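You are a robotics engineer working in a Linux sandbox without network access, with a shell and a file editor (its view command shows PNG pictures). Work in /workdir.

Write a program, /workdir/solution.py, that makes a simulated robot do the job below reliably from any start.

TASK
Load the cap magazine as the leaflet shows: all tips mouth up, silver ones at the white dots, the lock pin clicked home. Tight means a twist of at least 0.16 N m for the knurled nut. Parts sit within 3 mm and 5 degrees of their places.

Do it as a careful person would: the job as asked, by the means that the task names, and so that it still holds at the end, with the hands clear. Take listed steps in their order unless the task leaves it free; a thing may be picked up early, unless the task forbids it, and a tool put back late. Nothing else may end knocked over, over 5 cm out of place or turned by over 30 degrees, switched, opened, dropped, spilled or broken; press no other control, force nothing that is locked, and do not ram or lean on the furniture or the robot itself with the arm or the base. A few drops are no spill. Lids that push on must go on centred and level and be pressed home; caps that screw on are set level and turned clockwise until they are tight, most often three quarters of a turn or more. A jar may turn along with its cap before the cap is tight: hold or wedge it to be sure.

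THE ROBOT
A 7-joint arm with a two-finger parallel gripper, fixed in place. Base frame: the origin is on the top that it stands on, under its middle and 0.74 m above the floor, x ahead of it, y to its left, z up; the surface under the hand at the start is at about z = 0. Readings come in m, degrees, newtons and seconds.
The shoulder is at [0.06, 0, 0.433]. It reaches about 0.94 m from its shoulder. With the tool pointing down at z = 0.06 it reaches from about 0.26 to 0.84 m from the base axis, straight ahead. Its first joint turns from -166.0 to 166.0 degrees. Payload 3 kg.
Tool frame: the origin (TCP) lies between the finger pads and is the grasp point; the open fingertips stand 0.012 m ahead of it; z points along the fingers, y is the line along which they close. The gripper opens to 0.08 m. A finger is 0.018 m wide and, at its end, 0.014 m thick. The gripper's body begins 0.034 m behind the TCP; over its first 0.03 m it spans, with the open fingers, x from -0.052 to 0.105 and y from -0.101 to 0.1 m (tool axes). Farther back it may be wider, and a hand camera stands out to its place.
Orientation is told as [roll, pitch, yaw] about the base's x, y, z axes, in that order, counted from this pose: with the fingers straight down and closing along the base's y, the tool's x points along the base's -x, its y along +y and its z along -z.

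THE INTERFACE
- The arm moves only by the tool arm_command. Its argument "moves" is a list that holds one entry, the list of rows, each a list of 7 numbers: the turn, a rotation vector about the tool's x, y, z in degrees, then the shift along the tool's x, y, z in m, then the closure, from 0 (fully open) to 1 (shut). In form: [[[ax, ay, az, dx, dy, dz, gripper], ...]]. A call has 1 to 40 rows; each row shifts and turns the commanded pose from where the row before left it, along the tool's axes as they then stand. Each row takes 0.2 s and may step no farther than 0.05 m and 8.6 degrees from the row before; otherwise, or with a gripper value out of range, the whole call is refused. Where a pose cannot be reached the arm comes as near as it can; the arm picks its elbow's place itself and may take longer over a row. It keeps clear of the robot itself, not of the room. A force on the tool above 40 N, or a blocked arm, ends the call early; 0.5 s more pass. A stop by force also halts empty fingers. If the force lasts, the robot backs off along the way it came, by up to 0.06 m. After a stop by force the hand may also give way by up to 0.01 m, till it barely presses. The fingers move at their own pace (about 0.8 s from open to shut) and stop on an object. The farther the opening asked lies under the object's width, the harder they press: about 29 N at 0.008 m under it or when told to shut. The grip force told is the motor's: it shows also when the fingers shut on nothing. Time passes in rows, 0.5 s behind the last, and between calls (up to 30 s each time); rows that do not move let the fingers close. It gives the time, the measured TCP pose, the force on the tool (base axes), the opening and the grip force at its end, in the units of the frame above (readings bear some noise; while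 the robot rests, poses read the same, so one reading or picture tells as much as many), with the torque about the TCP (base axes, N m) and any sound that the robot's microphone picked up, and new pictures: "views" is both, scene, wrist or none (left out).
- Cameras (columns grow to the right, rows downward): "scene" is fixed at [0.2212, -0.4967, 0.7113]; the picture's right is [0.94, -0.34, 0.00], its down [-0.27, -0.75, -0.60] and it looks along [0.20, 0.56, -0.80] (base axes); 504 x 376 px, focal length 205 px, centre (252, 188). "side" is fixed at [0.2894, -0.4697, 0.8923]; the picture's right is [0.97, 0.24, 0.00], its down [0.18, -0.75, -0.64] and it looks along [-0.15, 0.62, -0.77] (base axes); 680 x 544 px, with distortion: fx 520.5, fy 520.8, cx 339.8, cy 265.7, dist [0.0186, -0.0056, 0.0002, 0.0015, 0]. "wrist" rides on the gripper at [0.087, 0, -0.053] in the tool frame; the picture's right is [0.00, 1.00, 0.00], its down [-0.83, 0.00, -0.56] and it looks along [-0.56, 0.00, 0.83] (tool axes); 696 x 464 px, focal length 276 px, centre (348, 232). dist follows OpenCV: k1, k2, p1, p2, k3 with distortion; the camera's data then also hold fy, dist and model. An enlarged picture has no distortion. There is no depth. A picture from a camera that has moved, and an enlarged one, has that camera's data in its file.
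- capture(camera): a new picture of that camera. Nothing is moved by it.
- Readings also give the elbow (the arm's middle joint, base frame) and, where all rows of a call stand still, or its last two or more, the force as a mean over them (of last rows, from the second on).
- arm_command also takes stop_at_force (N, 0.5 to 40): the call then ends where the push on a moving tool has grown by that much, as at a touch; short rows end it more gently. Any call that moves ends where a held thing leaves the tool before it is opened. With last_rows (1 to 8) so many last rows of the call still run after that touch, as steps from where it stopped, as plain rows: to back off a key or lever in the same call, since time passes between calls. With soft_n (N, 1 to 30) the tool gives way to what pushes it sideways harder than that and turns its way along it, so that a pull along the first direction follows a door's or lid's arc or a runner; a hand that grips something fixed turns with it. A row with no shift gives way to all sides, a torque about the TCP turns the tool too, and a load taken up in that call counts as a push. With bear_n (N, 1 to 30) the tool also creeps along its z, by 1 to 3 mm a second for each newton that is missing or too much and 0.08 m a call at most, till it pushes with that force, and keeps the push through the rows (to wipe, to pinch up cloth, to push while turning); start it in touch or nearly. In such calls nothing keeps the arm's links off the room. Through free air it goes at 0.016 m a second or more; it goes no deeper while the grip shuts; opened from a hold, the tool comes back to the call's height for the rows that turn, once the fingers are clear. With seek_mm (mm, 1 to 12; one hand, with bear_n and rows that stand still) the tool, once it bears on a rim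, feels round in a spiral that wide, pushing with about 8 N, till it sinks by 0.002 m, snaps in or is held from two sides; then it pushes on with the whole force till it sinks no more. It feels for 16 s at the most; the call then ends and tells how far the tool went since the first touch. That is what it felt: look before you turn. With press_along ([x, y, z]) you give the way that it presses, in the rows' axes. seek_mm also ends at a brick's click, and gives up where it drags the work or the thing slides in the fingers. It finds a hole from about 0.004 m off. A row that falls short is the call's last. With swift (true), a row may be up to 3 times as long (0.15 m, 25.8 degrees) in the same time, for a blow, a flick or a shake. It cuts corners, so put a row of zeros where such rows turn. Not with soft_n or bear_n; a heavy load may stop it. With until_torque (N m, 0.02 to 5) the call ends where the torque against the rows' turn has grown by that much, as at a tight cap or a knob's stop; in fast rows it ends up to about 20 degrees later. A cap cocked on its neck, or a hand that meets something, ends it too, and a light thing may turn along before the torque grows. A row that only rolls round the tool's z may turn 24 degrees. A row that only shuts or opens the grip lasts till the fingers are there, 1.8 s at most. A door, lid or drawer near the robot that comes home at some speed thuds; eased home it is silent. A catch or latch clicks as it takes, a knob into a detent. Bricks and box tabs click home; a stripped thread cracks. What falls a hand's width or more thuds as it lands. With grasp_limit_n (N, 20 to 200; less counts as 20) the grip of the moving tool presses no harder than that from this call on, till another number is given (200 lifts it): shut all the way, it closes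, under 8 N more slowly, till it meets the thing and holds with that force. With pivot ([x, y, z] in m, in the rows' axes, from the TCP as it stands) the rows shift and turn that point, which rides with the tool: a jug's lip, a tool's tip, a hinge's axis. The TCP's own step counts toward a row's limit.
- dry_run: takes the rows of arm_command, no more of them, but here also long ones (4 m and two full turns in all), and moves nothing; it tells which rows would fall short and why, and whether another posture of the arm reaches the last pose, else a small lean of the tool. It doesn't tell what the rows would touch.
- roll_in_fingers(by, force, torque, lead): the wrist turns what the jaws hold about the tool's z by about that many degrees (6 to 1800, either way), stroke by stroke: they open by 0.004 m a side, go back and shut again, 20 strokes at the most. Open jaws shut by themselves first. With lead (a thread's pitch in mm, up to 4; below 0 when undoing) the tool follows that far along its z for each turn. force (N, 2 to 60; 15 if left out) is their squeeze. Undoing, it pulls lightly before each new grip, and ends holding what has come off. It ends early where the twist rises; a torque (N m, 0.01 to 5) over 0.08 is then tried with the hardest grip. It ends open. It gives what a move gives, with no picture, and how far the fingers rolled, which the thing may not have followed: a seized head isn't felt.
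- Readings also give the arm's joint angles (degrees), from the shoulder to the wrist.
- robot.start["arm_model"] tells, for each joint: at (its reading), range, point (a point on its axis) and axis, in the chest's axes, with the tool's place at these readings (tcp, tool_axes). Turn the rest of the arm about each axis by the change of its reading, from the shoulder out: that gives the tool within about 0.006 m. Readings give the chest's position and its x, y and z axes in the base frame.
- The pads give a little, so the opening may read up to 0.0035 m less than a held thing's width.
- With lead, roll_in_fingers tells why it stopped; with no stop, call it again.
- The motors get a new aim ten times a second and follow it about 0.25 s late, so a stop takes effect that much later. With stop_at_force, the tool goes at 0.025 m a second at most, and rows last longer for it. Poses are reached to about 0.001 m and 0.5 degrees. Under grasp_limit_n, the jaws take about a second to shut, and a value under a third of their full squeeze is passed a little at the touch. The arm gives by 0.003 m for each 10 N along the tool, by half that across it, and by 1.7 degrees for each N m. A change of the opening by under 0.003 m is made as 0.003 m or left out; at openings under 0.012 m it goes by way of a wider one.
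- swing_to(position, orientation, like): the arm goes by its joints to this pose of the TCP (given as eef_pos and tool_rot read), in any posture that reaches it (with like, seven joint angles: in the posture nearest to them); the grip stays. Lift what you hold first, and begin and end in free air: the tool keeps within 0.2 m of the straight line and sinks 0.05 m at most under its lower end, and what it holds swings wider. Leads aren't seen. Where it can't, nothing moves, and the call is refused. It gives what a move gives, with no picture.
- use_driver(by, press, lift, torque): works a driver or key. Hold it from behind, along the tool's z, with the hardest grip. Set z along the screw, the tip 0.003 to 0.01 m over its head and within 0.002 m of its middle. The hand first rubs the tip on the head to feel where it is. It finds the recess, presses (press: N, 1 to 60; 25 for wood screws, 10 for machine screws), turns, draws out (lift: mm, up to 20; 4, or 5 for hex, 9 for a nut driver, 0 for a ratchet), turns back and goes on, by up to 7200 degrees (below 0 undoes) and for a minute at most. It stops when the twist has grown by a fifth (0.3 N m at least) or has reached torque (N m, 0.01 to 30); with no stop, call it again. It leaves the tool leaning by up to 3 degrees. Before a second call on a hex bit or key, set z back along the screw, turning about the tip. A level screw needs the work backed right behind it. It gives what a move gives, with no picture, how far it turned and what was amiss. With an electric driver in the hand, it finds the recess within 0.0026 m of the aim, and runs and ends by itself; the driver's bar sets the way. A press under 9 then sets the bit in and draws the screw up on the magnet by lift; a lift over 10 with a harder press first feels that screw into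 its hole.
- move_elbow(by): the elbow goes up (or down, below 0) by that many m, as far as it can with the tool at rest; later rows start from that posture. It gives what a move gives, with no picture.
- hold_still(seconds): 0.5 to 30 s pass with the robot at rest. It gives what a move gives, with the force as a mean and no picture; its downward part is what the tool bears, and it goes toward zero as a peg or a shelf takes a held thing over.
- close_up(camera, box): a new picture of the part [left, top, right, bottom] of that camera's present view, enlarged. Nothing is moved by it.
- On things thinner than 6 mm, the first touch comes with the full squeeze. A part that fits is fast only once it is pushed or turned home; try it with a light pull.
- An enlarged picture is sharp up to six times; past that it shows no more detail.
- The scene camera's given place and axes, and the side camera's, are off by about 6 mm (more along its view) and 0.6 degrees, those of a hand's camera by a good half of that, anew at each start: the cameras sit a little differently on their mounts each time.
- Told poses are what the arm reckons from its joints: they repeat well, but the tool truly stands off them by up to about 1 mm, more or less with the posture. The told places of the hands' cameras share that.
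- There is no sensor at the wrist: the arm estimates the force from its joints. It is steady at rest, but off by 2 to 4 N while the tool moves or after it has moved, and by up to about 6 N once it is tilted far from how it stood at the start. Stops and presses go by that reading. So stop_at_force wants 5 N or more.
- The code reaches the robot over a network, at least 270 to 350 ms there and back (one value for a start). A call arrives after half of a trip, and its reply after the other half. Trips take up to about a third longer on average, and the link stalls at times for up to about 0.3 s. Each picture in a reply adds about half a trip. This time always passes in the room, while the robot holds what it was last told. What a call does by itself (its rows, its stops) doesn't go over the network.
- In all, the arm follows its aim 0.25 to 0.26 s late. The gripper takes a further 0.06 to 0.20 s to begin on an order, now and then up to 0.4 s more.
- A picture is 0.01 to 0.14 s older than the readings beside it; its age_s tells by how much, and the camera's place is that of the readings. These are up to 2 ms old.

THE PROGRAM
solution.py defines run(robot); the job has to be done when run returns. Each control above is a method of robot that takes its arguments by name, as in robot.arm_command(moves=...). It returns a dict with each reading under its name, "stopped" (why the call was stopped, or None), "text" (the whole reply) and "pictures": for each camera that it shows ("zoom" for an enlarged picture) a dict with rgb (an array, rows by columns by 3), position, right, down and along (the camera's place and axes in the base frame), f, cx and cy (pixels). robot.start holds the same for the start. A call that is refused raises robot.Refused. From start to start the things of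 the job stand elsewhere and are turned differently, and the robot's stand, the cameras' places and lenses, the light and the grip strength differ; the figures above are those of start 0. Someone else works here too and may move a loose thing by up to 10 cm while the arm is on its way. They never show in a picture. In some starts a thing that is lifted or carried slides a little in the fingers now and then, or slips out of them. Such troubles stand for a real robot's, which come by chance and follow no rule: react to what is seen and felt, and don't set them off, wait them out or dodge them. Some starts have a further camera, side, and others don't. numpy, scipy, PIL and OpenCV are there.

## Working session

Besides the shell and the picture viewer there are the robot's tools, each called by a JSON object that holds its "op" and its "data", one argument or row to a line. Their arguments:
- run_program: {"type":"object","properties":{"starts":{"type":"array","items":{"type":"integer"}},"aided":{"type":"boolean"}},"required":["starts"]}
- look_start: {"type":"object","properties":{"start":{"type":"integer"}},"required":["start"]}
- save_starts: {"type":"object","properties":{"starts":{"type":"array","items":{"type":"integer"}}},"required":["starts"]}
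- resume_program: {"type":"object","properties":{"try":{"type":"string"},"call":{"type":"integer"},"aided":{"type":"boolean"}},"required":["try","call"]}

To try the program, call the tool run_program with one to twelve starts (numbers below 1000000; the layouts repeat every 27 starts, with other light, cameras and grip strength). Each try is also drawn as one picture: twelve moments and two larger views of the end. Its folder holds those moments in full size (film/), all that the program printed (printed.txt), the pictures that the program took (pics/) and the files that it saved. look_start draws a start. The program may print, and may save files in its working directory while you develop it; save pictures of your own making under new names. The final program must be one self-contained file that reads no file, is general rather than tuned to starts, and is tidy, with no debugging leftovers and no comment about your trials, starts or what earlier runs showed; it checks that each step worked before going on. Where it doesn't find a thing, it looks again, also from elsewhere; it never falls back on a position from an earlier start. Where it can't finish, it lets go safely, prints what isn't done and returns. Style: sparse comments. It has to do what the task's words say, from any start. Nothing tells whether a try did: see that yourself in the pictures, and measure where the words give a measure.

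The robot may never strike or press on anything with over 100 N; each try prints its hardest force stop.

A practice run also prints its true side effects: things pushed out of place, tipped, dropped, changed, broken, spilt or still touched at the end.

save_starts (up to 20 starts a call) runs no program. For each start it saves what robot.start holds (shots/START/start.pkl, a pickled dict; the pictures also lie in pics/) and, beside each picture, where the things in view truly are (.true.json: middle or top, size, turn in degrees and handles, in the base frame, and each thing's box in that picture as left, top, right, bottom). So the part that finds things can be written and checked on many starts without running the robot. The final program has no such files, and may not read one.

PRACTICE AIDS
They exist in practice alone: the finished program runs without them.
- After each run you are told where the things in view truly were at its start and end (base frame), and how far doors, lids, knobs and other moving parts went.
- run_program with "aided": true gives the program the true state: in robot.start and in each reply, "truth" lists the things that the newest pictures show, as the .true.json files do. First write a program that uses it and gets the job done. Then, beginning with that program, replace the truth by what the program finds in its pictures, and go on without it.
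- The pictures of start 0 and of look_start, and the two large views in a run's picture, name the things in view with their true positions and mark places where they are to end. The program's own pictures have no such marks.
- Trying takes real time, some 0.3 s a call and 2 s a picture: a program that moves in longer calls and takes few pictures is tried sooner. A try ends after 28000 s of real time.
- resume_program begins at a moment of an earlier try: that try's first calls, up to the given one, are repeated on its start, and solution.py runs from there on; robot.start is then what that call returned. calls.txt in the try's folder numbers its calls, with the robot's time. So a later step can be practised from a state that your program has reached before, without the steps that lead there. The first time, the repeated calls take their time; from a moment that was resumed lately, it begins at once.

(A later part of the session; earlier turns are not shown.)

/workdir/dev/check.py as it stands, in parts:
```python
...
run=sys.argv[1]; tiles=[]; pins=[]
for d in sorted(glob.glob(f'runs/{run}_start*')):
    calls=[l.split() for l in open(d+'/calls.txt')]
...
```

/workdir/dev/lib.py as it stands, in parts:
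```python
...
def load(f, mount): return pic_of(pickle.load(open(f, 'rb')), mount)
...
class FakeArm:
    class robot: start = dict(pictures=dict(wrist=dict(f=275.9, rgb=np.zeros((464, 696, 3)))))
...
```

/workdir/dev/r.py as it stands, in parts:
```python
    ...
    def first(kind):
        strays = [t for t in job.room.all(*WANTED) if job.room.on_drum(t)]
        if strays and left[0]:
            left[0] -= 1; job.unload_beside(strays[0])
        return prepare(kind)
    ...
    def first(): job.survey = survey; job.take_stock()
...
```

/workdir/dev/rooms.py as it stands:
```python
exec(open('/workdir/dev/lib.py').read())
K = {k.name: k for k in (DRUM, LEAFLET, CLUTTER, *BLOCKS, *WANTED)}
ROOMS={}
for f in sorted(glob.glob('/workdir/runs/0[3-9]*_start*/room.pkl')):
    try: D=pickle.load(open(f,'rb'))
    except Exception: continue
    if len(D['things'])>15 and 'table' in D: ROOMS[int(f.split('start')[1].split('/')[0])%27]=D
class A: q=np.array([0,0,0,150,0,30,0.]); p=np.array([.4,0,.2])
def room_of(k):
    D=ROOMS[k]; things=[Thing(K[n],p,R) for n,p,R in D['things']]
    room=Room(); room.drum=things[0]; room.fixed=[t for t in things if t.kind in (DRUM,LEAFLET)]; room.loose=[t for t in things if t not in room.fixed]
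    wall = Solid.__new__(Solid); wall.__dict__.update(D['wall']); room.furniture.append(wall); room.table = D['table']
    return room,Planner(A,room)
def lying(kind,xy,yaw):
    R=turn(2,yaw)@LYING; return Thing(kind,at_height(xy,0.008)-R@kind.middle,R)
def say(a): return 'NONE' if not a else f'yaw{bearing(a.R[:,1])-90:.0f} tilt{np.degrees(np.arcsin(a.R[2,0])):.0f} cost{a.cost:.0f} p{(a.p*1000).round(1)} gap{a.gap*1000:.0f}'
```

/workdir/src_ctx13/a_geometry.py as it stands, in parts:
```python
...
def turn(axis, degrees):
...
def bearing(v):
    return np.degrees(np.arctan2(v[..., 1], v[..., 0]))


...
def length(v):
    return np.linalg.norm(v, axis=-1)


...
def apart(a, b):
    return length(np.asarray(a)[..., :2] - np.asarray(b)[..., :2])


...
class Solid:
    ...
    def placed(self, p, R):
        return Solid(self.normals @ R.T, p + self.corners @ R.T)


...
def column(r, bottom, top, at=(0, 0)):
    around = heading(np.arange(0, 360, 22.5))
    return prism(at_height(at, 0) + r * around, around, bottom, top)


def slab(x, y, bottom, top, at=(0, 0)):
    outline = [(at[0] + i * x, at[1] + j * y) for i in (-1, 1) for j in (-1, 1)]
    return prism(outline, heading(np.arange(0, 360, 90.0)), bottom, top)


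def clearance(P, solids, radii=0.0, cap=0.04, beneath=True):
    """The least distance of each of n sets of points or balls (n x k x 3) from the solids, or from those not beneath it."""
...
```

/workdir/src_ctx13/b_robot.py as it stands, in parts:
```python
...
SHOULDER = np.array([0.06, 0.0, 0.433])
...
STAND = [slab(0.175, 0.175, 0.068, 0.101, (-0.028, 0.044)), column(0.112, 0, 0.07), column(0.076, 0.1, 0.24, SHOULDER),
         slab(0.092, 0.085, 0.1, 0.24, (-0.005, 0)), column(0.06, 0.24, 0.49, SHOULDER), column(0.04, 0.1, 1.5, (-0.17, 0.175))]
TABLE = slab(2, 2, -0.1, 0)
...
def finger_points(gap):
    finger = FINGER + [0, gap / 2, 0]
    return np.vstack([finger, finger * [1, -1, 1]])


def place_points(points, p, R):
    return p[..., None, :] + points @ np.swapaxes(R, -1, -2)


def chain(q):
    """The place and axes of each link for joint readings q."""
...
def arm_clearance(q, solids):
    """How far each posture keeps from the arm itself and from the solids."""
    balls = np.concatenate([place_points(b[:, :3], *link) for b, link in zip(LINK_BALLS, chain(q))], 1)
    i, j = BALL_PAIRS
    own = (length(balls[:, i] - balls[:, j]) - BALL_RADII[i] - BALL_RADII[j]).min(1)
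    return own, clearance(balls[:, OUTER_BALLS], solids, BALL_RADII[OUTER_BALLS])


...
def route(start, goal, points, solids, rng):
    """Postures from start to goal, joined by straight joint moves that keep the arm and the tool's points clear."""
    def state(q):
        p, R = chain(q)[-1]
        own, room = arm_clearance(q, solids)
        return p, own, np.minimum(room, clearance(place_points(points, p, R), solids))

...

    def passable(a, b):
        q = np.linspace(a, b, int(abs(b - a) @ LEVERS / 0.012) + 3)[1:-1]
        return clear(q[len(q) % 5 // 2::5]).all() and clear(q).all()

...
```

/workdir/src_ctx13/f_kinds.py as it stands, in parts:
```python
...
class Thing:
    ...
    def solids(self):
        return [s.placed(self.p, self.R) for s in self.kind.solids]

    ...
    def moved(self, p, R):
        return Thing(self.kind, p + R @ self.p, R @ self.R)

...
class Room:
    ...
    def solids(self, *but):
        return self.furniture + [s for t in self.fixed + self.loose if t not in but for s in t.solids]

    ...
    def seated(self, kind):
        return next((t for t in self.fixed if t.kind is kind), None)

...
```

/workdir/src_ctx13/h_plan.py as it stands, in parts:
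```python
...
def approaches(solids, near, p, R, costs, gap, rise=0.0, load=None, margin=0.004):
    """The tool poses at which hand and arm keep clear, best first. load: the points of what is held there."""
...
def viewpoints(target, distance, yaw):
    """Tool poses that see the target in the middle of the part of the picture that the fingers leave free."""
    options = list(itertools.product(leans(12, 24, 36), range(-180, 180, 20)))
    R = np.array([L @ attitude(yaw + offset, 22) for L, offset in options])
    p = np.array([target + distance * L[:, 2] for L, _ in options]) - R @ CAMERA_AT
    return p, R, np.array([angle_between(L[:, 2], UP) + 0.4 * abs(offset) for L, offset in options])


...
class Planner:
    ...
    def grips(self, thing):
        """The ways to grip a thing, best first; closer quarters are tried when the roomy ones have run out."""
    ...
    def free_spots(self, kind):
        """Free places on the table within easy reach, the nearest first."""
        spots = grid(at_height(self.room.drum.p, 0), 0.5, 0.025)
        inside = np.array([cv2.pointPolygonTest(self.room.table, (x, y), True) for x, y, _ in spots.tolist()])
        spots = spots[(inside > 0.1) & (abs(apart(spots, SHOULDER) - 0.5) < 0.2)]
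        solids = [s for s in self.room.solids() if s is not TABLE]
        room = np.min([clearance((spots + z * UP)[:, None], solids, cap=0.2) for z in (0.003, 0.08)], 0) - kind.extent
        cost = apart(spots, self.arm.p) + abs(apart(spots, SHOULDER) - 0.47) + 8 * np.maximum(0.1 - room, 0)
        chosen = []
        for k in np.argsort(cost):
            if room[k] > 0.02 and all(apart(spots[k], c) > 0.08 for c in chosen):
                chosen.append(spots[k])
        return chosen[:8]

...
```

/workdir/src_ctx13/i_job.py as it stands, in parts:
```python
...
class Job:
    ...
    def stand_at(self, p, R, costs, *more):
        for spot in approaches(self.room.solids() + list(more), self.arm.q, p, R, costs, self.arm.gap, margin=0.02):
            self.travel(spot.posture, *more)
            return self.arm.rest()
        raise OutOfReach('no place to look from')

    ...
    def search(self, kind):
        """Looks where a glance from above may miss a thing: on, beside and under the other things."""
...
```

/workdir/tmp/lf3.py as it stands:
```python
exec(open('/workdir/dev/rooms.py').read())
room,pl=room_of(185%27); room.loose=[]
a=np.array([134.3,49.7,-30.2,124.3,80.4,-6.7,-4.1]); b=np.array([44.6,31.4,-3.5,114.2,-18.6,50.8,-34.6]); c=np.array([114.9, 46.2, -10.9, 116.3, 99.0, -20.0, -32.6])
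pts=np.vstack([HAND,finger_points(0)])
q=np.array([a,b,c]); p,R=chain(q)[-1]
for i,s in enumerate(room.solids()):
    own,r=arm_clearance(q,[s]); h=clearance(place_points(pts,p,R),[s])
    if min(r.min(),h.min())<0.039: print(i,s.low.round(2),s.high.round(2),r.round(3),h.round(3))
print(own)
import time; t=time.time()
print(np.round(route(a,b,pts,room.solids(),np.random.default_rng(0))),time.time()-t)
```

```bash
cd /workdir && cat > tmp/pole2.py <<'E'
exec(open('/workdir/dev/lib.py').read())
import json
T=[]
for r,q in (('076',[114.9, 46.2, -10.9, 116.3, 99.0, -20.0, -32.6]),('077',[134.3,49.7,-30.2,124.3,80.4,-6.7,-4.1])):
    f=glob.glob(f'runs/{r}_start185/pics/*scene.png')[0]; j=json.load(open(f[:-3]+'json')); j=j.get('camera',j)
    im=cv2.resize(cv2.imread(f),None,fx=4,fy=4,interpolation=cv2.INTER_CUBIC); raw=im.copy()
    A=np.array([j['right'],j['down'],j['along']])
    def pr(P):
        d=(P-j['position'])@A.T; return 4*(d[...,:2]/d[...,2:]*j['f']+[j['cx'],j['cy']]), 4*j['f']/d[...,2]
    for z in np.arange(0.1,0.8,0.05):
        uv,s=pr(np.array([-0.17,0.175,z])); cv2.circle(im,tuple(int(x) for x in uv),3,(0,0,255),-1)
    q=np.array([q]); balls = np.concatenate([place_points(b[:, :3], *link) for b, link in zip(LINK_BALLS, chain(q))], 1)[0]
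    for b,rad in zip(balls,BALL_RADII):
        uv,s=pr(b); cv2.circle(im,tuple(int(x) for x in uv),int(s*rad),(0,200,0),1)
    T.append(np.vstack([raw[:480,420:1120],im[:480,420:1120]]))
cv2.imwrite('tmp/o.png',np.hstack(T))
E
python3 tmp/pole2.py
```

```text
(no output)
```

View /workdir/tmp/o.png

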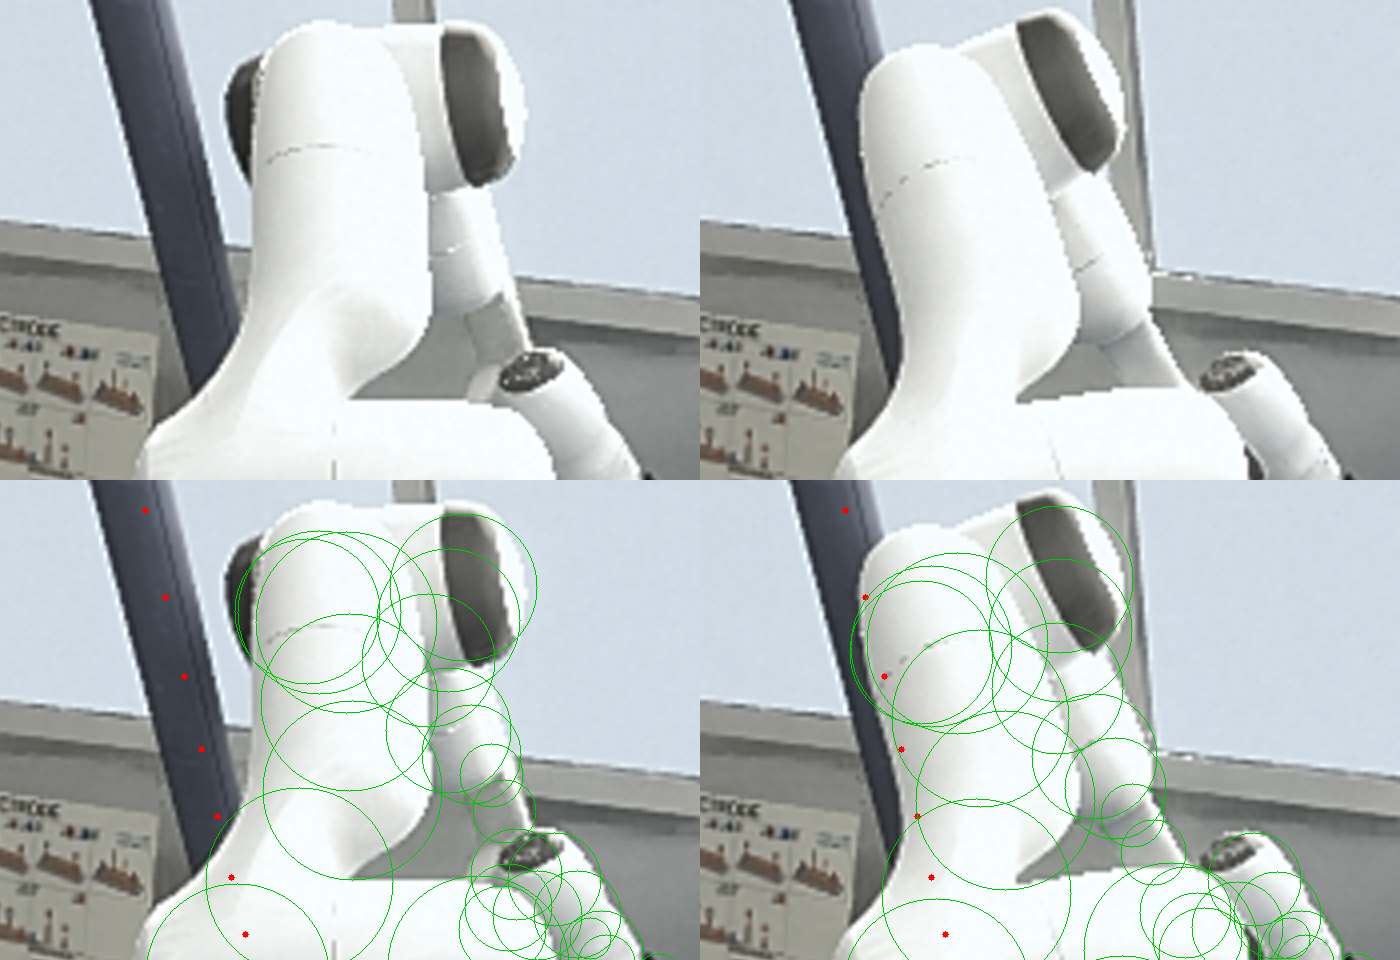

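```bash
cd /workdir && cat > dev/moved.py <<'E'
# python3 dev/moved.py RUN.. -> tmp/o.png: first (red) against last (cyan) film frame
import sys,glob,cv2,numpy as np
T=[]
for run in sys.argv[1:]:
    for d in sorted(glob.glob(f'runs/{run}_start*')):
        fs=sorted(glob.glob(d+'/film/*.png')); a,b=(cv2.imread(f,0) for f in (fs[0],fs[-1]))
        im=np.dstack([b,b,a])[20:360,230:600]; im=cv2.resize(im,(270,248),interpolation=cv2.INTER_AREA)
        cv2.putText(im,d.split('start')[1],(5,240),0,0.6,(0,255,255),2); T.append(im)
while len(T)%6: T.append(0*T[0])
cv2.imwrite('tmp/o.png',np.vstack([np.hstack(T[i:i+6]) for i in range(0,len(T),6)]))
E
python3 dev/moved.py 066 073; cp tmp/o.png tmp/o2.png; python3 dev/moved.py 062 063; awk '{d=$2-p; p=$2; printf "%s:%s%.1f ", $1,substr($4,1,1),d} END {print ""}' runs/073_start186/calls.txt | fold -w 4000
```

```text
1:a2.0 2:s2.2 3:s2.3 4:h1.3 5:c0.3 6:c0.5 7:s2.4 8:h1.2 9:c0.4 10:c1.3 11:s2.2 12:h1.3 13:c0.3 14:s1.9 15:h1.3 16:c0.3 17:s3.0 18:h1.3 19:c0.3 20:s2.4 21:s2.3 22:h1.3 23:c0.3 24:s2.7 25:s2.5 26:s2.6 27:s2.4 28:h1.3 29:c0.3 30:s1.8 31:h1.3 32:c0.2 33:s3.9 34:h1.3 35:c0.3 36:c0.6 37:c0.8 38:c0.8 39:c0.6 40:c1.2 41:c1.2 42:c0.8 43:c0.9 44:c0.9 45:c0.9 46:c0.9 47:c0.9 48:c0.9 49:s2.7 50:h1.3 51:c0.3 52:c0.5 53:c0.6 54:c0.6 55:c0.5 56:c0.8 57:c0.7 58:c0.6 59:s2.4 60:h1.3 61:c0.3 62:c0.5 63:a3.2 64:s3.3 65:d0.3 66:a2.4 67:c0.3 68:a1.2 69:h1.3 70:a2.8 71:a1.2 72:h1.3 73:a1.2 74:a1.7 75:h1.3 76:c0.3 77:s2.5 78:s2.0 79:d0.3 80:h1.3 81:c0.3 82:a2.6 83:h1.3 84:c0.3 85:a1.6 86:h1.3 87:a0.9 88:h1.3 89:a1.0 90:h1.3 91:a1.0 92:a4.4 93:h1.3 94:a1.2 95:a2.0 96:c0.3 97:a1.8 98:a2.6 99:s2.1 100:d0.3 101:a2.4 102:c0.3 103:a1.2 104:h1.3 105:a2.6 106:a1.4 107:h1.3 108:a1.2 109:a1.8 110:h1.2 111:c0.3 112:s2.1 113:d0.3 114:h1.3 115:c0.3 116:a2.6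 117:h1.3 118:c0.3 119:a1.2 120:h1.3 121:a3.0 122:h1.3 123:a1.2 124:a1.4 125:c0.2 126:a1.9 127:a2.5 128:s2.4 129:d0.3 130:a2.4 131:c0.3 132:a1.2 133:h1.3 134:a0.9 135:h1.3 136:a1.0 137:h1.3 138:a1.0 139:a2.6 140:a1.2 141:h1.3 142:a1.2 143:a1.8 144:h1.3 145:c0.2 146:s3.4 147:d0.3 148:h1.3 149:c0.3 150:a3.3 151:h1.3 152:c0.3 153:a1.2 154:h1.3 155:a3.0 156:h1.3 157:a1.2 158:a1.6 159:c0.2 160:a1.8 161:a2.4 162:s2.7 163:s2.7 164:d0.3 165:a2.4 166:c0.3 167:a1.2 168:h1.3 169:a1.0 170:h1.3 171:a0.9 172:h1.3 173:a1.0 174:a2.6 175:a1.4 176:h1.3 177:a1.2 178:a1.8 179:h1.3 180:c0.3 181:s2.8 182:s2.9 183:s1.9 184:d0.3 185:h1.3 186:c0.3 187:a2.6 188:h1.3 189:c0.3 190:a1.2 191:h1.3 192:a1.0 193:h1.3 194:a1.0 195:h1.3 196:a1.0 197:a3.0 198:h1.3 199:a1.2 200:a1.4 201:c0.3 202:a1.8 203:a2.1 204:s2.6 205:s2.7 206:d0.2 207:a2.4 208:c0.3 209:a1.2 210:h1.3 211:a1.0 212:h1.3 213:a2.6 214:a1.4 215:h1.3 216:a1.2 217:a1.9 218:h1.2 219:c0.3 220:s2.7 221:s2.3 222:s1.6 223:d0.3 224:h1.3 225:c0.3 226:a2.6 227:h1.3 228:c0.3 229:a1.2 230:h1.3 231:a1.0 232:h1.3 233:a1.0 234:h1.3 235:a0.9 236:a3.0 237:h1.4 238:a1.1 239:a1.6 240:c0.3 241:a1.8 242:s2.4 243:s2.2 244:h1.3 245:c0.3 246:c0.5 247:c0.5 248:c0.5 249:c0.5 250:c0.5 251:c0.5 252:c0.5 253:c0.5 254:c0.5 255:c0.5 256:a3.2 257:s2.0 258:d0.3 259:a2.4 260:c0.3 261:a1.2 262:h1.3 263:a1.0 264:h1.3 265:a1.0 266:h1.3 267:a1.0 268:a2.6 269:a1.2 270:h1.3 271:a1.1 272:a2.0 273:h1.3 274:c0.3 275:s3.0 276:s2.9 277:s1.5 278:d0.3 279:h1.3 280:c0.3 281:a2.7 282:h1.2 283:c0.3 284:a1.3 285:h1.3 286:a0.9 287:h1.3 288:a1.0 289:h1.3 290:a1.0 291:a3.0 292:h1.3 293:a1.2 294:a1.4 295:c0.2 296:a1.9 297:a3.1 298:s2.6 299:d0.3 300:a2.4 301:c0.3 302:a1.2 303:h1.3 304:a2.6 305:a1.4 306:h1.3 307:a1.2 308:a1.8 309:h1.3 310:c0.2 311:s3.6 312:d0.3 313:h1.3 314:c0.3 315:a2.6 316:h1.3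 317:c0.3 318:a1.2 319:h1.3 320:a3.0 321:h1.3 322:a1.2 323:a1.6 324:c0.3 325:a1.8 326:a2.1 327:s3.0 328:d0.3 329:a2.5 330:c0.3 331:a1.2 332:h1.3 333:a1.0 334:h1.2 335:a1.0 336:h1.3 337:a1.0 338:a2.6 339:a1.2 340:h1.3 341:a1.2 342:a1.7 343:h1.3 344:c0.3 345:s3.0 346:d0.3 347:h1.3 348:c0.3 349:a2.6 350:h1.3 351:c0.3 352:a1.2 353:h1.3 354:a3.0 355:h1.3 356:a1.7 357:a1.4 358:c0.3 359:a1.8 360:a2.6 361:s3.0 362:d0.3 363:a2.4 364:c0.3 365:a1.2 366:h1.3 367:a1.0 368:h1.5 369:a0.9 370:h1.3 371:a1.0 372:a2.6 373:a1.4 374:h1.3 375:a1.2 376:a1.8 377:h1.3 378:c0.3 379:s3.4 380:d0.3 381:h1.3 382:c0.2 383:a2.7 384:h1.3 385:c0.2 386:a1.3 387:h1.3 388:a3.0 389:h1.2 390:a1.3 391:a1.3 392:c0.3 393:a1.8 394:a1.8 395:s2.3 396:s2.4 397:d0.3 398:a3.1 399:c0.3 400:a1.2 401:h1.3 402:a1.0 403:h1.3 404:a1.0 405:h1.3 406:a1.0 407:a2.5 408:a1.4 409:h1.3 410:a1.2 411:a1.8 412:h1.3 413:c0.3 414:s2.3 415:s2.7 416:s2.7 417:d0.2 418:h1.3 419:c0.3 420:a2.6 421:h1.3 422:c0.3 423:a1.2 424:h1.3 425:a3.0 426:h1.3 427:a1.7 428:a1.4 429:c0.3 430:a1.8 431:a2.4 432:s3.7 433:d0.3 434:a2.4 435:c0.2 436:a1.3 437:h1.3 438:a2.5 439:a1.4 440:h1.3 441:a1.4 442:a2.0 443:h1.3 444:c0.2 445:s3.6 446:s1.7 447:d0.3 448:h1.3 449:c0.3 450:a2.8 451:h1.3 452:c0.2 453:a1.3 454:h1.3 455:a3.0 456:h1.2 457:
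a1.9 458:a1.6 459:c0.3 460:a1.7 461:s3.0 462:s1.7 463:h1.3 464:c0.3 465:c0.5 466:c0.5 467:c0.6 468:c0.5 469:c0.4 470:c0.6 471:c0.5 472:c0.5 473:c0.5 474:c0.5 475:c0.5 476:a2.6 477:s2.9 478:s2.8 479:d0.3 480:a3.8 481:c0.3 482:a1.2 483:h1.3 484:a2.6 485:a1.8 486:h1.3 487:a1.2 488:a2.4 489:h1.3 490:c0.3 491:s3.0 492:s2.0 493:s2.5 494:d0.3 495:h1.3 496:c0.3 497:a2.6 498:h1.3 499:c0.3 500:a1.5 501:h1.3 502:a1.0 503:h1.3 504:a3.2 505:h1.2 506:a1.2 507:a1.6 508:c0.3 509:a1.8 510:a2.0 511:s2.2 512:d0.3 513:a2.4 514:c0.3 515:a1.2 516:h1.3 517:a2.7 518:a1.4 519:h1.2 520:a1.2 521:a1.8 522:h1.3 523:c0.3 524:s2.3 525:s1.3 526:d0.3 527:h1.3 528:c0.3 529:a2.6 530:h1.3 531:c0.3 532:a1.2 533:h1.3 534:a1.0 535:h1.3 536:a1.9 537:a1.2 538:h1.3 539:a2.1 540:a1.2 541:c0.3 542:a1.8 543:a1.2 544:s1.1 545:d0.3 546:h1.2 547:c0.3 548:a2.6 549:c0.4 550:a1.2 551:a2.6 552:a0.9 553:h1.3 554:a1.2 555:h1.3 556:a1.1 557:h1.3 558:r31.4 559:a1.5 560:h1.3 561:c0.3 562:a1.2 563:a1.0 564:a1.0 565:h1.3 566:a1.0 567:h1.3 568:a1.0 569:h1.3 570:a0.9 571:r47.3 572:a1.0 573:h1.3 574:c0.3 575:a1.2 576:a1.0 577:a1.0 578:h1.2 579:a1.0 580:h1.3 581:a1.0 582:h1.3 583:a1.1 584:r39.5 585:a1.0 586:h1.2 587:c0.3 588:a1.2 589:a1.0 590:a1.0 591:h1.3 592:r36.5 593:a1.0 594:h1.3 595:c0.3 596:a1.2 597:a1.0 598:a1.0 599:h1.3 600:a1.0 601:h1.2 602:a1.0 603:h1.3 604:a1.0 605:r11.6 606:a1.0 607:h1.3 608:c0.3 609:a1.2 610:a1.0 611:a1.0 612:h1.2 613:a2.3 614:a1.2 615:h1.3 616:a1.2 617:h1.3 618:a1.4 619:a1.2 620:h1.2 621:a1.2 622:h1.3 623:a1.4 624:a1.2 625:h1.3 626:a1.6 627:h1.3 628:a1.7 629:a1.2 630:h1.3 631:a1.2 632:h1.3 633:a1.4 634:a1.2 635:h1.2 636:a1.4 637:h1.3 638:a1.0 639:a2.0 640:a9.3 641:s3.0 642:s3.2 643:d0.3 644:a2.3 645:c0.3 646:a1.2 647:h1.3 648:a1.0 649:h1.3 650:a1.0 651:h1.3 652:a2.6 653:a1.4 654:h1.2 655:a1.3 656:a1.8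 657:h1.2 658:c0.3 659:h1.5 660:c0.3 661:s10.7 662:s1.5 663:d0.3 664:a2.4 665:h1.3 666:c0.3 667:a1.4 668:h1.3 669:a1.0 670:h1.3 671:a0.9 672:h1.3 673:a1.0 674:a2.4 675:a1.2 676:a1.4 677:a1.6 678:a1.8 679:s3.2 680:s3.3 681:d0.3 682:a2.3 683:c0.3 684:a1.4 685:h1.3 686:a2.6 687:a1.0 688:a1.4 689:h1.3 690:a1.2 691:a1.8 692:h1.3 693:c0.3 694:s2.7 695:s2.9 696:s2.2 697:d0.3 698:h1.3 699:c0.3 700:a2.6 701:h1.3 702:c0.3 703:a1.2 704:h1.4 705:a1.0 706:h1.3 707:a1.0 708:h1.3 709:a1.0 710:a1.8 711:a1.3 712:h1.3 713:a3.3 714:a1.6 715:h1.3 716:a2.5 717:a1.0 718:a1.6 719:a1.4 720:c0.2 721:a1.9 722:a1.4 723:s2.1 724:d0.3 725:a2.4 726:a3.8 727:a1.3 728:a1.7 729:h1.3 730:a4.0 
```

View /workdir/tmp/o2.png

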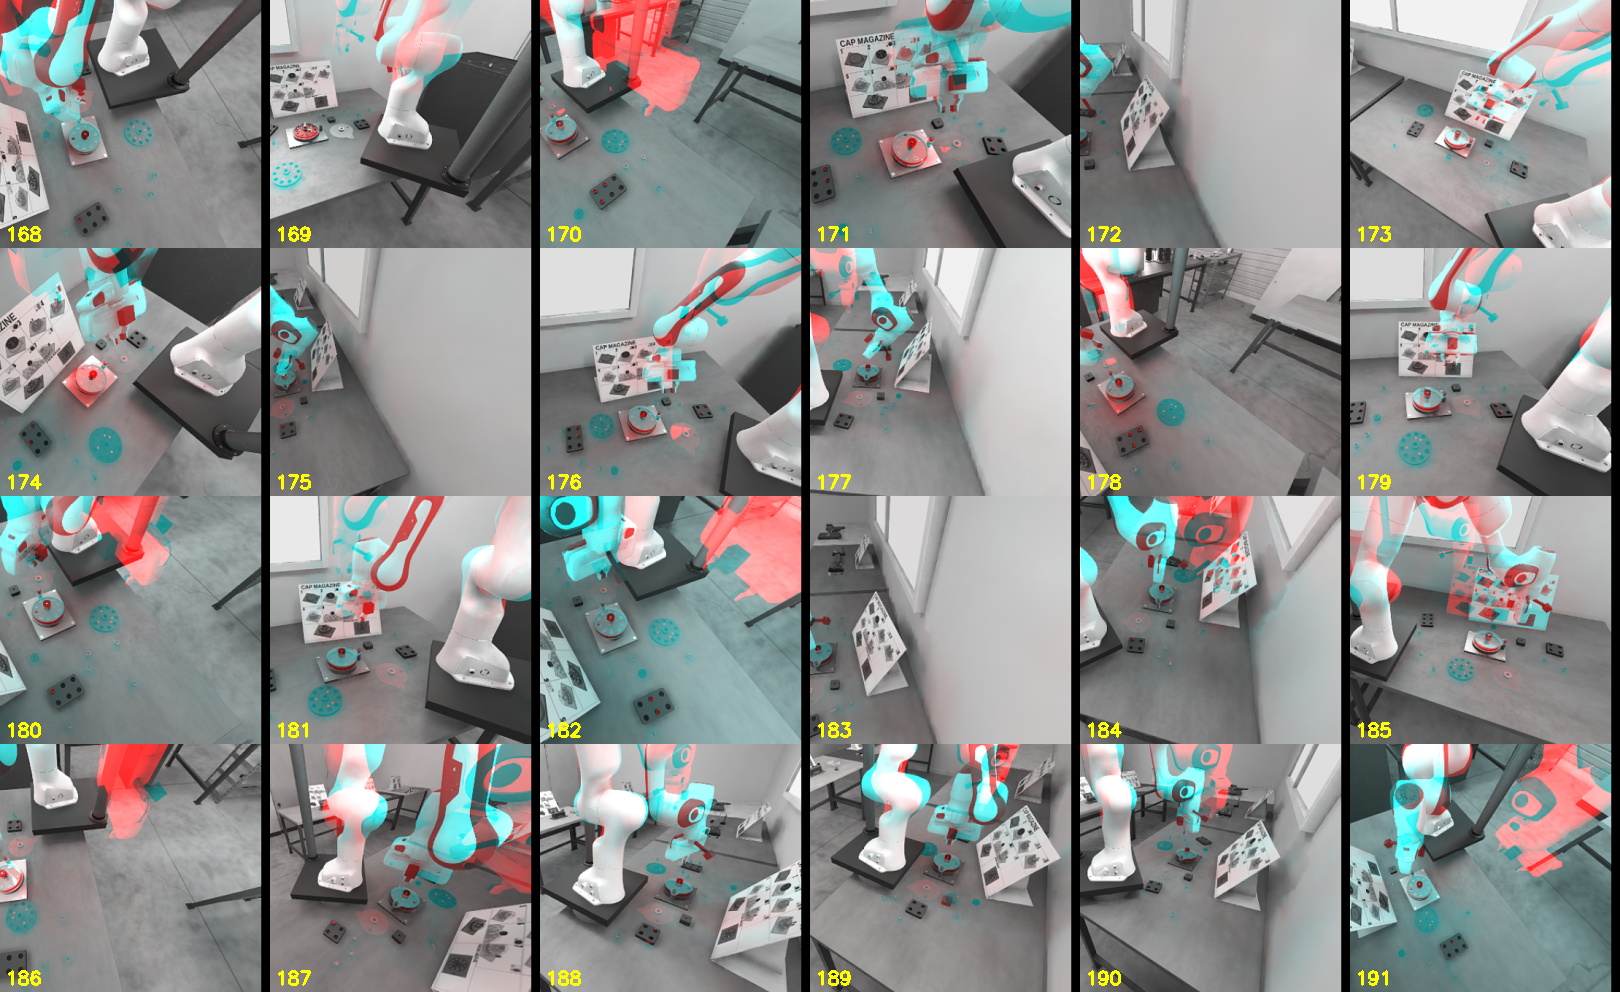

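View /workdir/tmp/o.png

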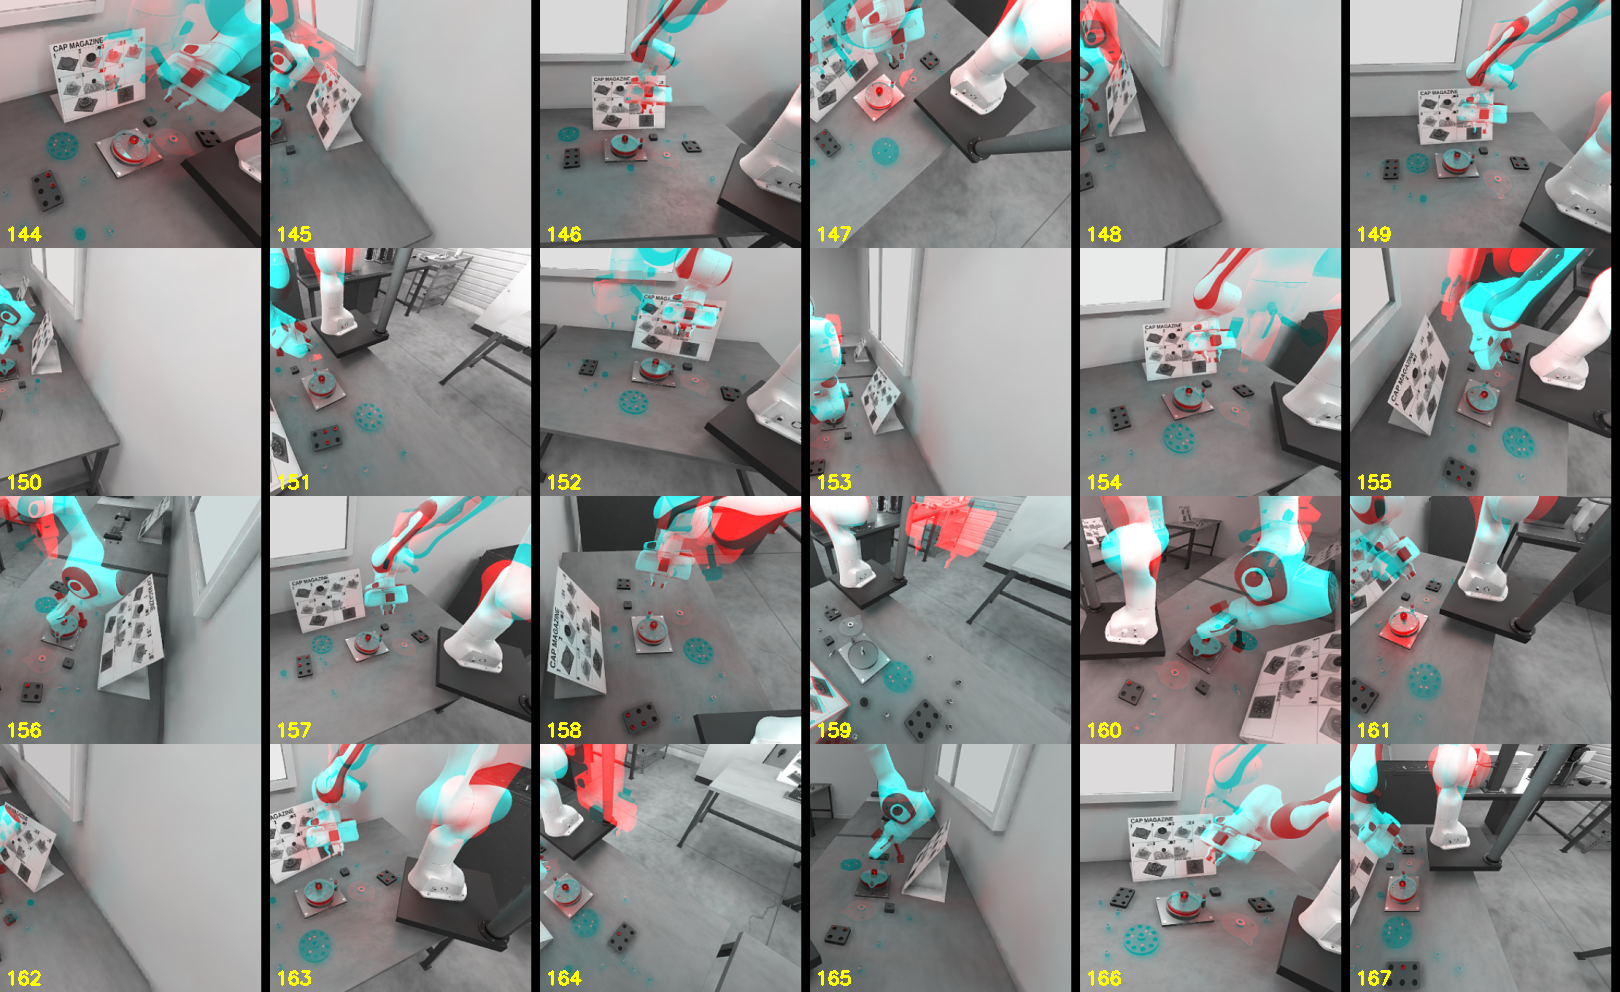

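```bash
cd /workdir && python3 - <<'E'
p='src/b_robot.py'; s=open(p).read()
old=s[s.index("    def state(q):\n"):s.index("    def passable(a, b):")]
new='''    def state(q, group):
        p, R = chain(q)[-1]
        own, room = arm_clearance(q, group)
        return p, own, np.minimum(room, clearance(place_points(points, p, R), group))

    # The way may begin and end as close to things as its ends are; a solid that an end touches excuses no other.
    both = np.array([start, goal])
    touched = [s for s in solids if state(both, [s])[2].min() < 0.003]
    groups = [[s for s in solids if s not in touched]] + [[s] for s in touched]
    at_ends = [state(both, group) for group in groups]

    def clear(q):
        ok = True
        for group, (ends, own_at_ends, room_at_ends) in zip(groups, at_ends):
            p, own, room = state(q, group)
            need = (room_at_ends - 0.002 + 0.15 * length(p[:, None] - ends)).min(1)
            ok = ok & (room > np.minimum(need, 0.02)) & (own > min(0, own_at_ends.min()) - 0.001)
        return ok

'''
s=s.replace(old,new).replace("column(0.04, 0.1, 1.5, (-0.17, 0.175))","column(0.07, 0.1, 1.5, (-0.17, 0.175))")
open(p,'w').write(s)
p='src/h_plan.py'; s=open(p).read()
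old="""        cost = apart(spots, self.arm.p) + abs(apart(spots, SHOULDER) - 0.47) + 8 * np.maximum(0.1 - room, 0)
"""
new="""        cost = (apart(spots, self.arm.p) + abs(apart(spots, SHOULDER) - 0.47) + 8 * np.maximum(0.1 - room, 0)
                + 0.02 * np.maximum(bearing(spots - SHOULDER) - 70, 0))
"""
assert old in s
s=s.replace(old,new).replace('"""Free places on the table within easy reach, the nearest first."""','"""Free places on the table within easy reach, the nearest first; far to the left the elbow would come near the mast."""')
open(p,'w').write(s)
E
python3 tmp/lf3.py; cat > solution.py <<'E'
def run(robot):
    print(robot.start['text'][:900])
E
```

```text
5 [-0.24  0.1   0.1 ] [-0.1   0.24  1.5 ] [-0.087  0.04  -0.026] [0.04 0.04 0.04]
[0.0196 0.0196 0.0196]
[[ 88.  21. -18. 138.  -2.  72.  53.]
 [ 45.  31.  -4. 114. -19.  51. -35.]] 0.28397417068481445
```

{"op": "resume_program", "data": {
  "try": "073_start186",
  "call": 558
}}

```text
start 186: the program ran to its end; ended at 791 s after 0 calls; force stops 0; side effects: none; picture: runs/079_start186/film.png
truly, at the start (base frame, m): pocket wheel middle [0.221, 0.562, 0.013], turned -156.0 degrees; copper tip middle [0.059, 0.596, 0.012], turned 69.0 degrees; copper tip middle [0.058, 0.733, 0.012], turned 163.0 degrees; copper tip middle [0.346, 0.632, 0.012], turned 174.0 degrees; copper tip middle [0.144, 0.746, 0.012], turned 90.0 degrees; copper tip middle [0.463, 0.611, 0.012], turned -55.0 degrees; copper tip middle [0.212, 0.787, 0.012], turned 66.0 degrees; silver tip middle [0.26, 0.008, 0.012], turned 40.0 degrees; silver tip middle [0.24, 0.1, 0.016], turned -90.0 degrees; silver tip middle [0.436, 0.083, 0.012], turned 22.0 degrees; silver tip middle [0.365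, 0.144, 0.012], turned 87.0 degrees; drum cover middle [0.212, 0.211, 0.009], turned -157.0 degrees; knurled nut middle [0.383, 0.551, 0.008], turned -169.0 degrees; lock pin middle [0.38, 0.297, 0.008], turned 25.0 degrees
truly, at the end (base frame, m): pocket wheel middle [0.275, 0.4, 0.039], turned -91.0 degrees; copper tip middle [0.313, 0.372, 0.038], turned -163.0 degrees; copper tip middle [0.261, 0.445, 0.038], turned -167.0 degrees; copper tip middle [0.322, 0.4, 0.038], turned 64.0 degrees; copper tip middle [0.237, 0.429, 0.038], turned 161.0 degrees; copper tip middle [0.236, 0.373, 0.038], turned 115.0 degrees; copper tip middle [0.26, 0.355, 0.038], turned -34.0 degrees; silver tip middle [0.228, 0.401, 0.038], turned 22.0 degrees; silver tip middle [0.29, 0.445, 0.038], turned -180.0 degrees; silver tip middle [0.313, 0.427, 0.038], turned 11.0 degrees; silver tip middle [0.289, 0.355, 0.038], turned 97.0 degrees; drum cover middle [0.275, 0.386, 0.06], turned -90.0 degrees; knurled nut middle [0.275, 0.4, 0.083], turned -30.0 degrees; lock pin middle [0.38, 0.297, 0.008], turned 25.0 degrees; pin block middle [0.36, 0.23, 0.011], turned -90.0 degrees; leaflet middle [0.555, 0.336, 0.133], turned -80.0 degrees
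time_s: 791.3
eef_pos: [0.2746, 0.4004, 0.0944]
tool_rot: [0.1, 0.5, -30.0]
wrist_force: [-0.8, -0.2, -1.3]
mean force: [-1.13, -0.36, -1.22]
wrist_torque: [0.2, 0.0, 0.09]
finger_gap: 0.0447
grasp_force: 0.0
joint angles: [84.2, 31.3, -15.3, 139.5, 40.5, 13.0, 61.2]
elbow: [0.105, 0.2289, 0.662]
chest position: [0.0001, -0.0, 0.433]
chest axes: [[1.0, 0.0, 0.0], [0.0, 1.0, 0.0], [0.0, 0.0, 1.0]]
fingers rolled: 600.0
strokes: 4
```

{"op": "resume_program", "data": {
  "try": "073_start186",
  "call": 686
}}

```text
start 186: the program ran to its end; ended at 1107 s after 0 calls; force stops 2, the hardest at 44 N; side effects: none; picture: runs/080_start186/film.png
truly, at the start (base frame, m): pocket wheel middle [0.221, 0.562, 0.013], turned -156.0 degrees; copper tip middle [0.059, 0.596, 0.012], turned 69.0 degrees; copper tip middle [0.058, 0.733, 0.012], turned 163.0 degrees; copper tip middle [0.346, 0.632, 0.012], turned 174.0 degrees; copper tip middle [0.144, 0.746, 0.012], turned 90.0 degrees; copper tip middle [0.463, 0.611, 0.012], turned -55.0 degrees; copper tip middle [0.212, 0.787, 0.012], turned 66.0 degrees; silver tip middle [0.26, 0.008, 0.012], turned 40.0 degrees; silver tip middle [0.24, 0.1, 0.016], turned -90.0 degrees; silver tip middle [0.436, 0.083, 0.012], turned 22.0 degrees; silver tip middle [0.365, 0.144, 0.012], turned 87.0 degrees; drum cover middle [0.212, 0.211, 0.009], turned -157.0 degrees; knurled nut middle [0.383, 0.551, 0.008], turned -169.0 degrees; lock pin middle [0.38, 0.297, 0.008], turned 25.0 degrees
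truly, at the end (base frame, m): pocket wheel middle [0.275, 0.4, 0.039], turned -91.0 degrees; copper tip middle [0.261, 0.445, 0.038], turned -167.0 degrees; copper tip middle [0.322, 0.4, 0.038], turned 64.0 degrees; copper tip middle [0.237, 0.429, 0.038], turned 161.0 degrees; copper tip middle [0.236, 0.373, 0.038], turned 115.0 degrees; copper tip middle [0.26, 0.355, 0.038], turned -34.0 degrees; silver tip middle [0.228, 0.401, 0.038], turned 22.0 degrees; silver tip middle [0.29, 0.445, 0.038], turned -180.0 degrees; silver tip middle [0.313, 0.427, 0.038], turned 11.0 degrees; drum cover middle [0.272, 0.386, 0.06], turned -101.0 degrees; knurled nut middle [0.275, 0.4, 0.077], turned -148.0 degrees; lock pin middle [0.38, 0.297, 0.008], turned 25.0 degrees; coated tip block middle [0.26, 0.08, 0.008], turned -90.0 degrees; pin block middle [0.36, 0.23, 0.011], turned -90.0 degrees; leaflet middle [0.555, 0.336, 0.133], turned -80.0 degrees
time_s: 1107.1
eef_pos: [0.5078, -0.0236, 0.0155]
tool_rot: [-0.1, 46.0, -161.6]
wrist_force: [-2.0, 0.0, -1.1]
wrist_torque: [0.04, 0.16, 0.16]
finger_gap: 0.03
grasp_force: 0.1
joint angles: [-9.9, 43.7, 1.5, 135.1, 153.0, 44.4, -0.4]
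elbow: [0.3341, -0.045, 0.605]
joints allow a turn about the tool's z of: [170.0, -260.0]
chest position: [0.0001, -0.0, 0.433]
chest axes: [[1.0, 0.0, 0.0], [0.0, 1.0, 0.0], [0.0, 0.0, 1.0]]
stops so far: 2, the hardest at 44 N
```

```bash
cd /workdir && cat > tmp/cmp.py <<'E'
import sys
SRC=sys.argv[1]
exec(open('/workdir/dev/rooms.py').read().replace("exec(open('/workdir/dev/lib.py').read())","exec(open('/workdir/dev/lib.py').read().replace('/workdir/src/','/workdir/%s/'))"%SRC))
out={}
for k in sorted(ROOMS):
    room,pl=room_of(k); rng=np.random.default_rng(0)
    j=Job.__new__(Job); j.room=room
    goals=j.goals(); res=[]
    view=next(approaches(room.solids(),A.q,*viewpoints(room.drum.middle,0.22,room.drum.yaw+90),0,margin=0.02))
    for t in room.all(*WANTED):
        g=next(pl.grips(t),None)
        if not g: res.append((t.kind.name,t.p,np.inf,0,0)); continue
        t0=time.time()
        try: n=len(route(view.posture,g.posture,np.vstack([HAND,finger_points(g.gap)]),room.solids(),rng))
        except OutOfReach: n=-1
        res.append((t.kind.name,t.p,g.cost,n,time.time()-t0))
    out[k]=res,[s.round(2) for s in pl.free_spots(PIN)[:2]]
pickle.dump(out,open(f'tmp/cmp_{SRC}.pkl','wb'))
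E
(python3 tmp/cmp.py src_ctx13 & python3 tmp/cmp.py src; wait) && python3 - <<'E'
import pickle,numpy as np
a,b=(pickle.load(open(f'/workdir/tmp/cmp_{s}.pkl','rb')) for s in ('src_ctx13','src'))
print(len(a)); ta=tb=0
for k in a:
    for x,y in zip(a[k][0],b[k][0]):
        ta+=x[4]; tb+=y[4]
        if abs(x[2]-y[2])>3 or x[3]!=y[3] or y[3]<1: print(k,x[0],x[1].round(2),round(x[2],0),round(y[2],0),x[3],y[3])
print(ta,tb)
E
```

```text
27
2 silver tip [ 0.14 -0.05  0.01] inf inf 0 0
16 silver tip [ 0.17 -0.01  0.  ] inf inf 0 0
6.860270977020264 11.868030309677124
```

```bash
cd /workdir && cat > tmp/drift.py <<'E'
exec(open('/workdir/dev/rooms.py').read())
import re
D=[];Q=[]
RM={k:room_of(k)[0] for k in ROOMS}
for f in sorted(glob.glob('runs/0[4-7]*/log.txt')):
    last=None; k=int(f.split('start')[1].split('/')[0])%27; room=RM[k]
    S=[room.furniture[-1]]+(room.seated(LEAFLET).solids if room.seated(LEAFLET) else [])
    for l in open(f):
        m=re.search(r'come\[.* q \[(.*)\]',l)
        if m: last=np.array(m[1].split(),float); Q.append((arm_clearance(last[None],S)[1][0],f,last))
        m=re.search(r'posture is \[(.*)\]',l)
        if m:
            q=np.array(m[1].split(),float); c=arm_clearance(np.array([last,q]),S)[1]; D.append((c[1],c[0],f,last,q))
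for d in sorted(D,key=lambda d:d[0])[:8]: print(round(d[0],3),round(d[1],3),d[2][5:18],d[3],d[4].round())
print(np.percentile([q[0] for q in Q],(0,.1,.5,1,2,5,10)).round(3))
for d in sorted(Q,key=lambda d:d[0])[:8]: print(round(d[0],3),d[1][5:18],d[2])
E
python3 tmp/drift.py
```

```text
0.027 0.04 053_start116/ [-31.  29.   1. 144. 159.  41.  16.] [ 20.  40.  -2. 138.  19.  42.  -6.]
0.031 0.04 053_start116/ [-31.  29.   1. 144. 159.  41.  16.] [ 17.  39.  -1. 139.  30.  41.  -4.]
0.033 0.04 053_start116/ [  59.   21.   -1.  149.  -18.   53. -185.] [ 29.  41.  -4. 135.  -4.  45. -10.]
0.034 0.04 053_start116/ [-31.  29.   1. 144. 159.  41.  16.] [ 16.  39.  -1. 140.  33.  41.  -5.]
0.034 0.04 053_start116/ [-31.  29.   1. 144. 159.  41.  16.] [ 24.  40.  -3. 137.  11.  43.  -8.]
0.036 0.04 053_start116/ [-31.  29.   1. 144. 159.  41.  16.] [ 26.  40.  -4. 137.   7.  43. -10.]
0.038 0.04 053_start116/ [-31.  29.   1. 144. 159.  41.  16.] [ 14.  39.   0. 141.  36.  40.  -7.]
0.04 0.04 042_start8/lo [ 30.  27.  -8. 156. 131.   5.  61.] [ 43.  36. -16. 160. 148.  17.  51.]
[-0.001  0.007  0.017  0.027  0.039  0.04   0.04 ]
-0.001 048_start93/l [ 64.  64.  -1.  68.   1.  48. -17.]
-0.0 058_start112/ [-55.  47.  -3. 102.  10.  76.   4.]
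0.006 060_start128/ [ 67.  66. -51. 144.  -0. -12. -83.]
0.007 061_start143/ [-50.  57.  32.  98. -40.  85.   4.]
0.007 070_start170/ [-50.  57.  32.  98. -40.  85.   4.]
0.007 071_start170/ [-50.  57.  32.  98. -40.  85.   4.]
0.007 072_start170/ [-50.  57.  32.  98. -40.  85.   4.]
0.007 060_start120/ [-32.  68.  52. 100. -63.  97.   7.]
```

```bash
cd /workdir && cat src/*.py > solution.py && cat >> solution.py <<'E'


def run(robot):
    job = Job(robot); room = job.room
    room.drum = Thing(DRUM, np.array([0.4998, 0.2753, 0]), UPRIGHT)
    room.fixed = [room.drum, Thing(LEAFLET, np.array([0.4489, 0.4963, 0]), turn(2, 2.0))]
    room.furniture.append(slab(1, 2, 0, 2, (1.72, 0)).placed(0 * UP, turn(2, 90)))
    job.stand_at(*viewpoints(room.drum.middle, 0.22, room.drum.yaw + 90))
    print(job.arm.q)
E
python3 - <<'E'
exec(open('/workdir/dev/rooms.py').read())
print(room_of(185%27)[0].furniture[-1].low)
E
```

```text
[-1.999  0.724  0.   ]
```

{"op": "resume_program", "data": {
  "try": "073_start185",
  "call": 899
}}

```text
start 185: the program crashed; ended at 1494 s after 0 calls; force stops 0; side effects: none; picture: runs/081_start185/film.png
truly, at the start (base frame, m): pocket wheel middle [0.408, 0.085, 0.013], turned 37.0 degrees; copper tip middle [0.21, 0.102, 0.012], turned -151.0 degrees; copper tip middle [0.151, 0.247, 0.012], turned 165.0 degrees; copper tip middle [0.295, 0.034, 0.012], turned 119.0 degrees; copper tip middle [0.14, 0.366, 0.016], turned 16.0 degrees; copper tip middle [0.168, 0.415, 0.016], turned 16.0 degrees; copper tip middle [0.129, 0.404, 0.016], turned 16.0 degrees; silver tip middle [0.844, 0.236, 0.012], turned -82.0 degrees; silver tip middle [0.805, 0.347, 0.016], turned -6.0 degrees; silver tip middle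 [0.771, 0.27, 0.012], turned 15.0 degrees; silver tip middle [0.81, 0.386, 0.016], turned -6.0 degrees; drum cover middle [0.614, 0.104, 0.009], turned -54.0 degrees; knurled nut middle [0.529, 0.436, 0.008], turned -53.0 degrees; lock pin middle [0.455, 0.427, 0.008], turned -43.0 degrees; leaflet middle [0.449, 0.591, 0.133], turned 2.0 degrees; copper tip block middle [0.159, 0.371, 0.008], turned 16.0 degrees
truly, at the end (base frame, m): pocket wheel middle [0.5, 0.275, 0.039], turned 1.0 degrees; copper tip middle [0.528, 0.238, 0.038], turned -162.0 degrees; copper tip middle [0.338, 0.237, 0.012], turned -110.0 degrees; copper tip middle [0.473, 0.236, 0.038], turned -43.0 degrees; copper tip middle [0.528, 0.313, 0.038], turned -5.0 degrees; copper tip middle [0.5, 0.322, 0.038], turned 46.0 degrees; copper tip middle [0.456, 0.26, 0.038], turned 36.0 degrees; silver tip middle [0.472, 0.313, 0.038], turned -111.0 degrees; silver tip middle [0.545, 0.29, 0.038], turned 13.0 degrees; silver tip middle [0.501, 0.228, 0.038], turned 34.0 degrees; drum cover middle [0.514, 0.275, 0.06], turned 0.0 degrees; knurled nut middle [0.5, 0.275, 0.077], turned -66.0 degrees; lock pin middle [0.226, 0.533, 0.007], turned -68.0 degrees; copper tip block middle [0.159, 0.371, 0.008], turned 16.0 degrees; leaflet middle [0.449, 0.591, 0.133], turned 2.0 degrees
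Traceback (most recent call last):
  File "solution.py", line 2083, in run
    job = Job(robot); room = job.room
  File "solution.py", line 1506, in __init__
    self.sight, self.planner = Sight(self.arm, self.room), Planner(self.arm, self.room)
                               ~~~~~^^^^^^^^^^^^^^^^^^^^^
  File "solution.py", line 861, in __init__
    self.arm, self.room, self.camera = arm, room, Camera(arm.robot.start['pictures']['wrist'])
                                                         ~~~~~~~~~~~~~~~~~~~~~~~~~~~^^^^^^^^^
KeyError: 'wrist'
```

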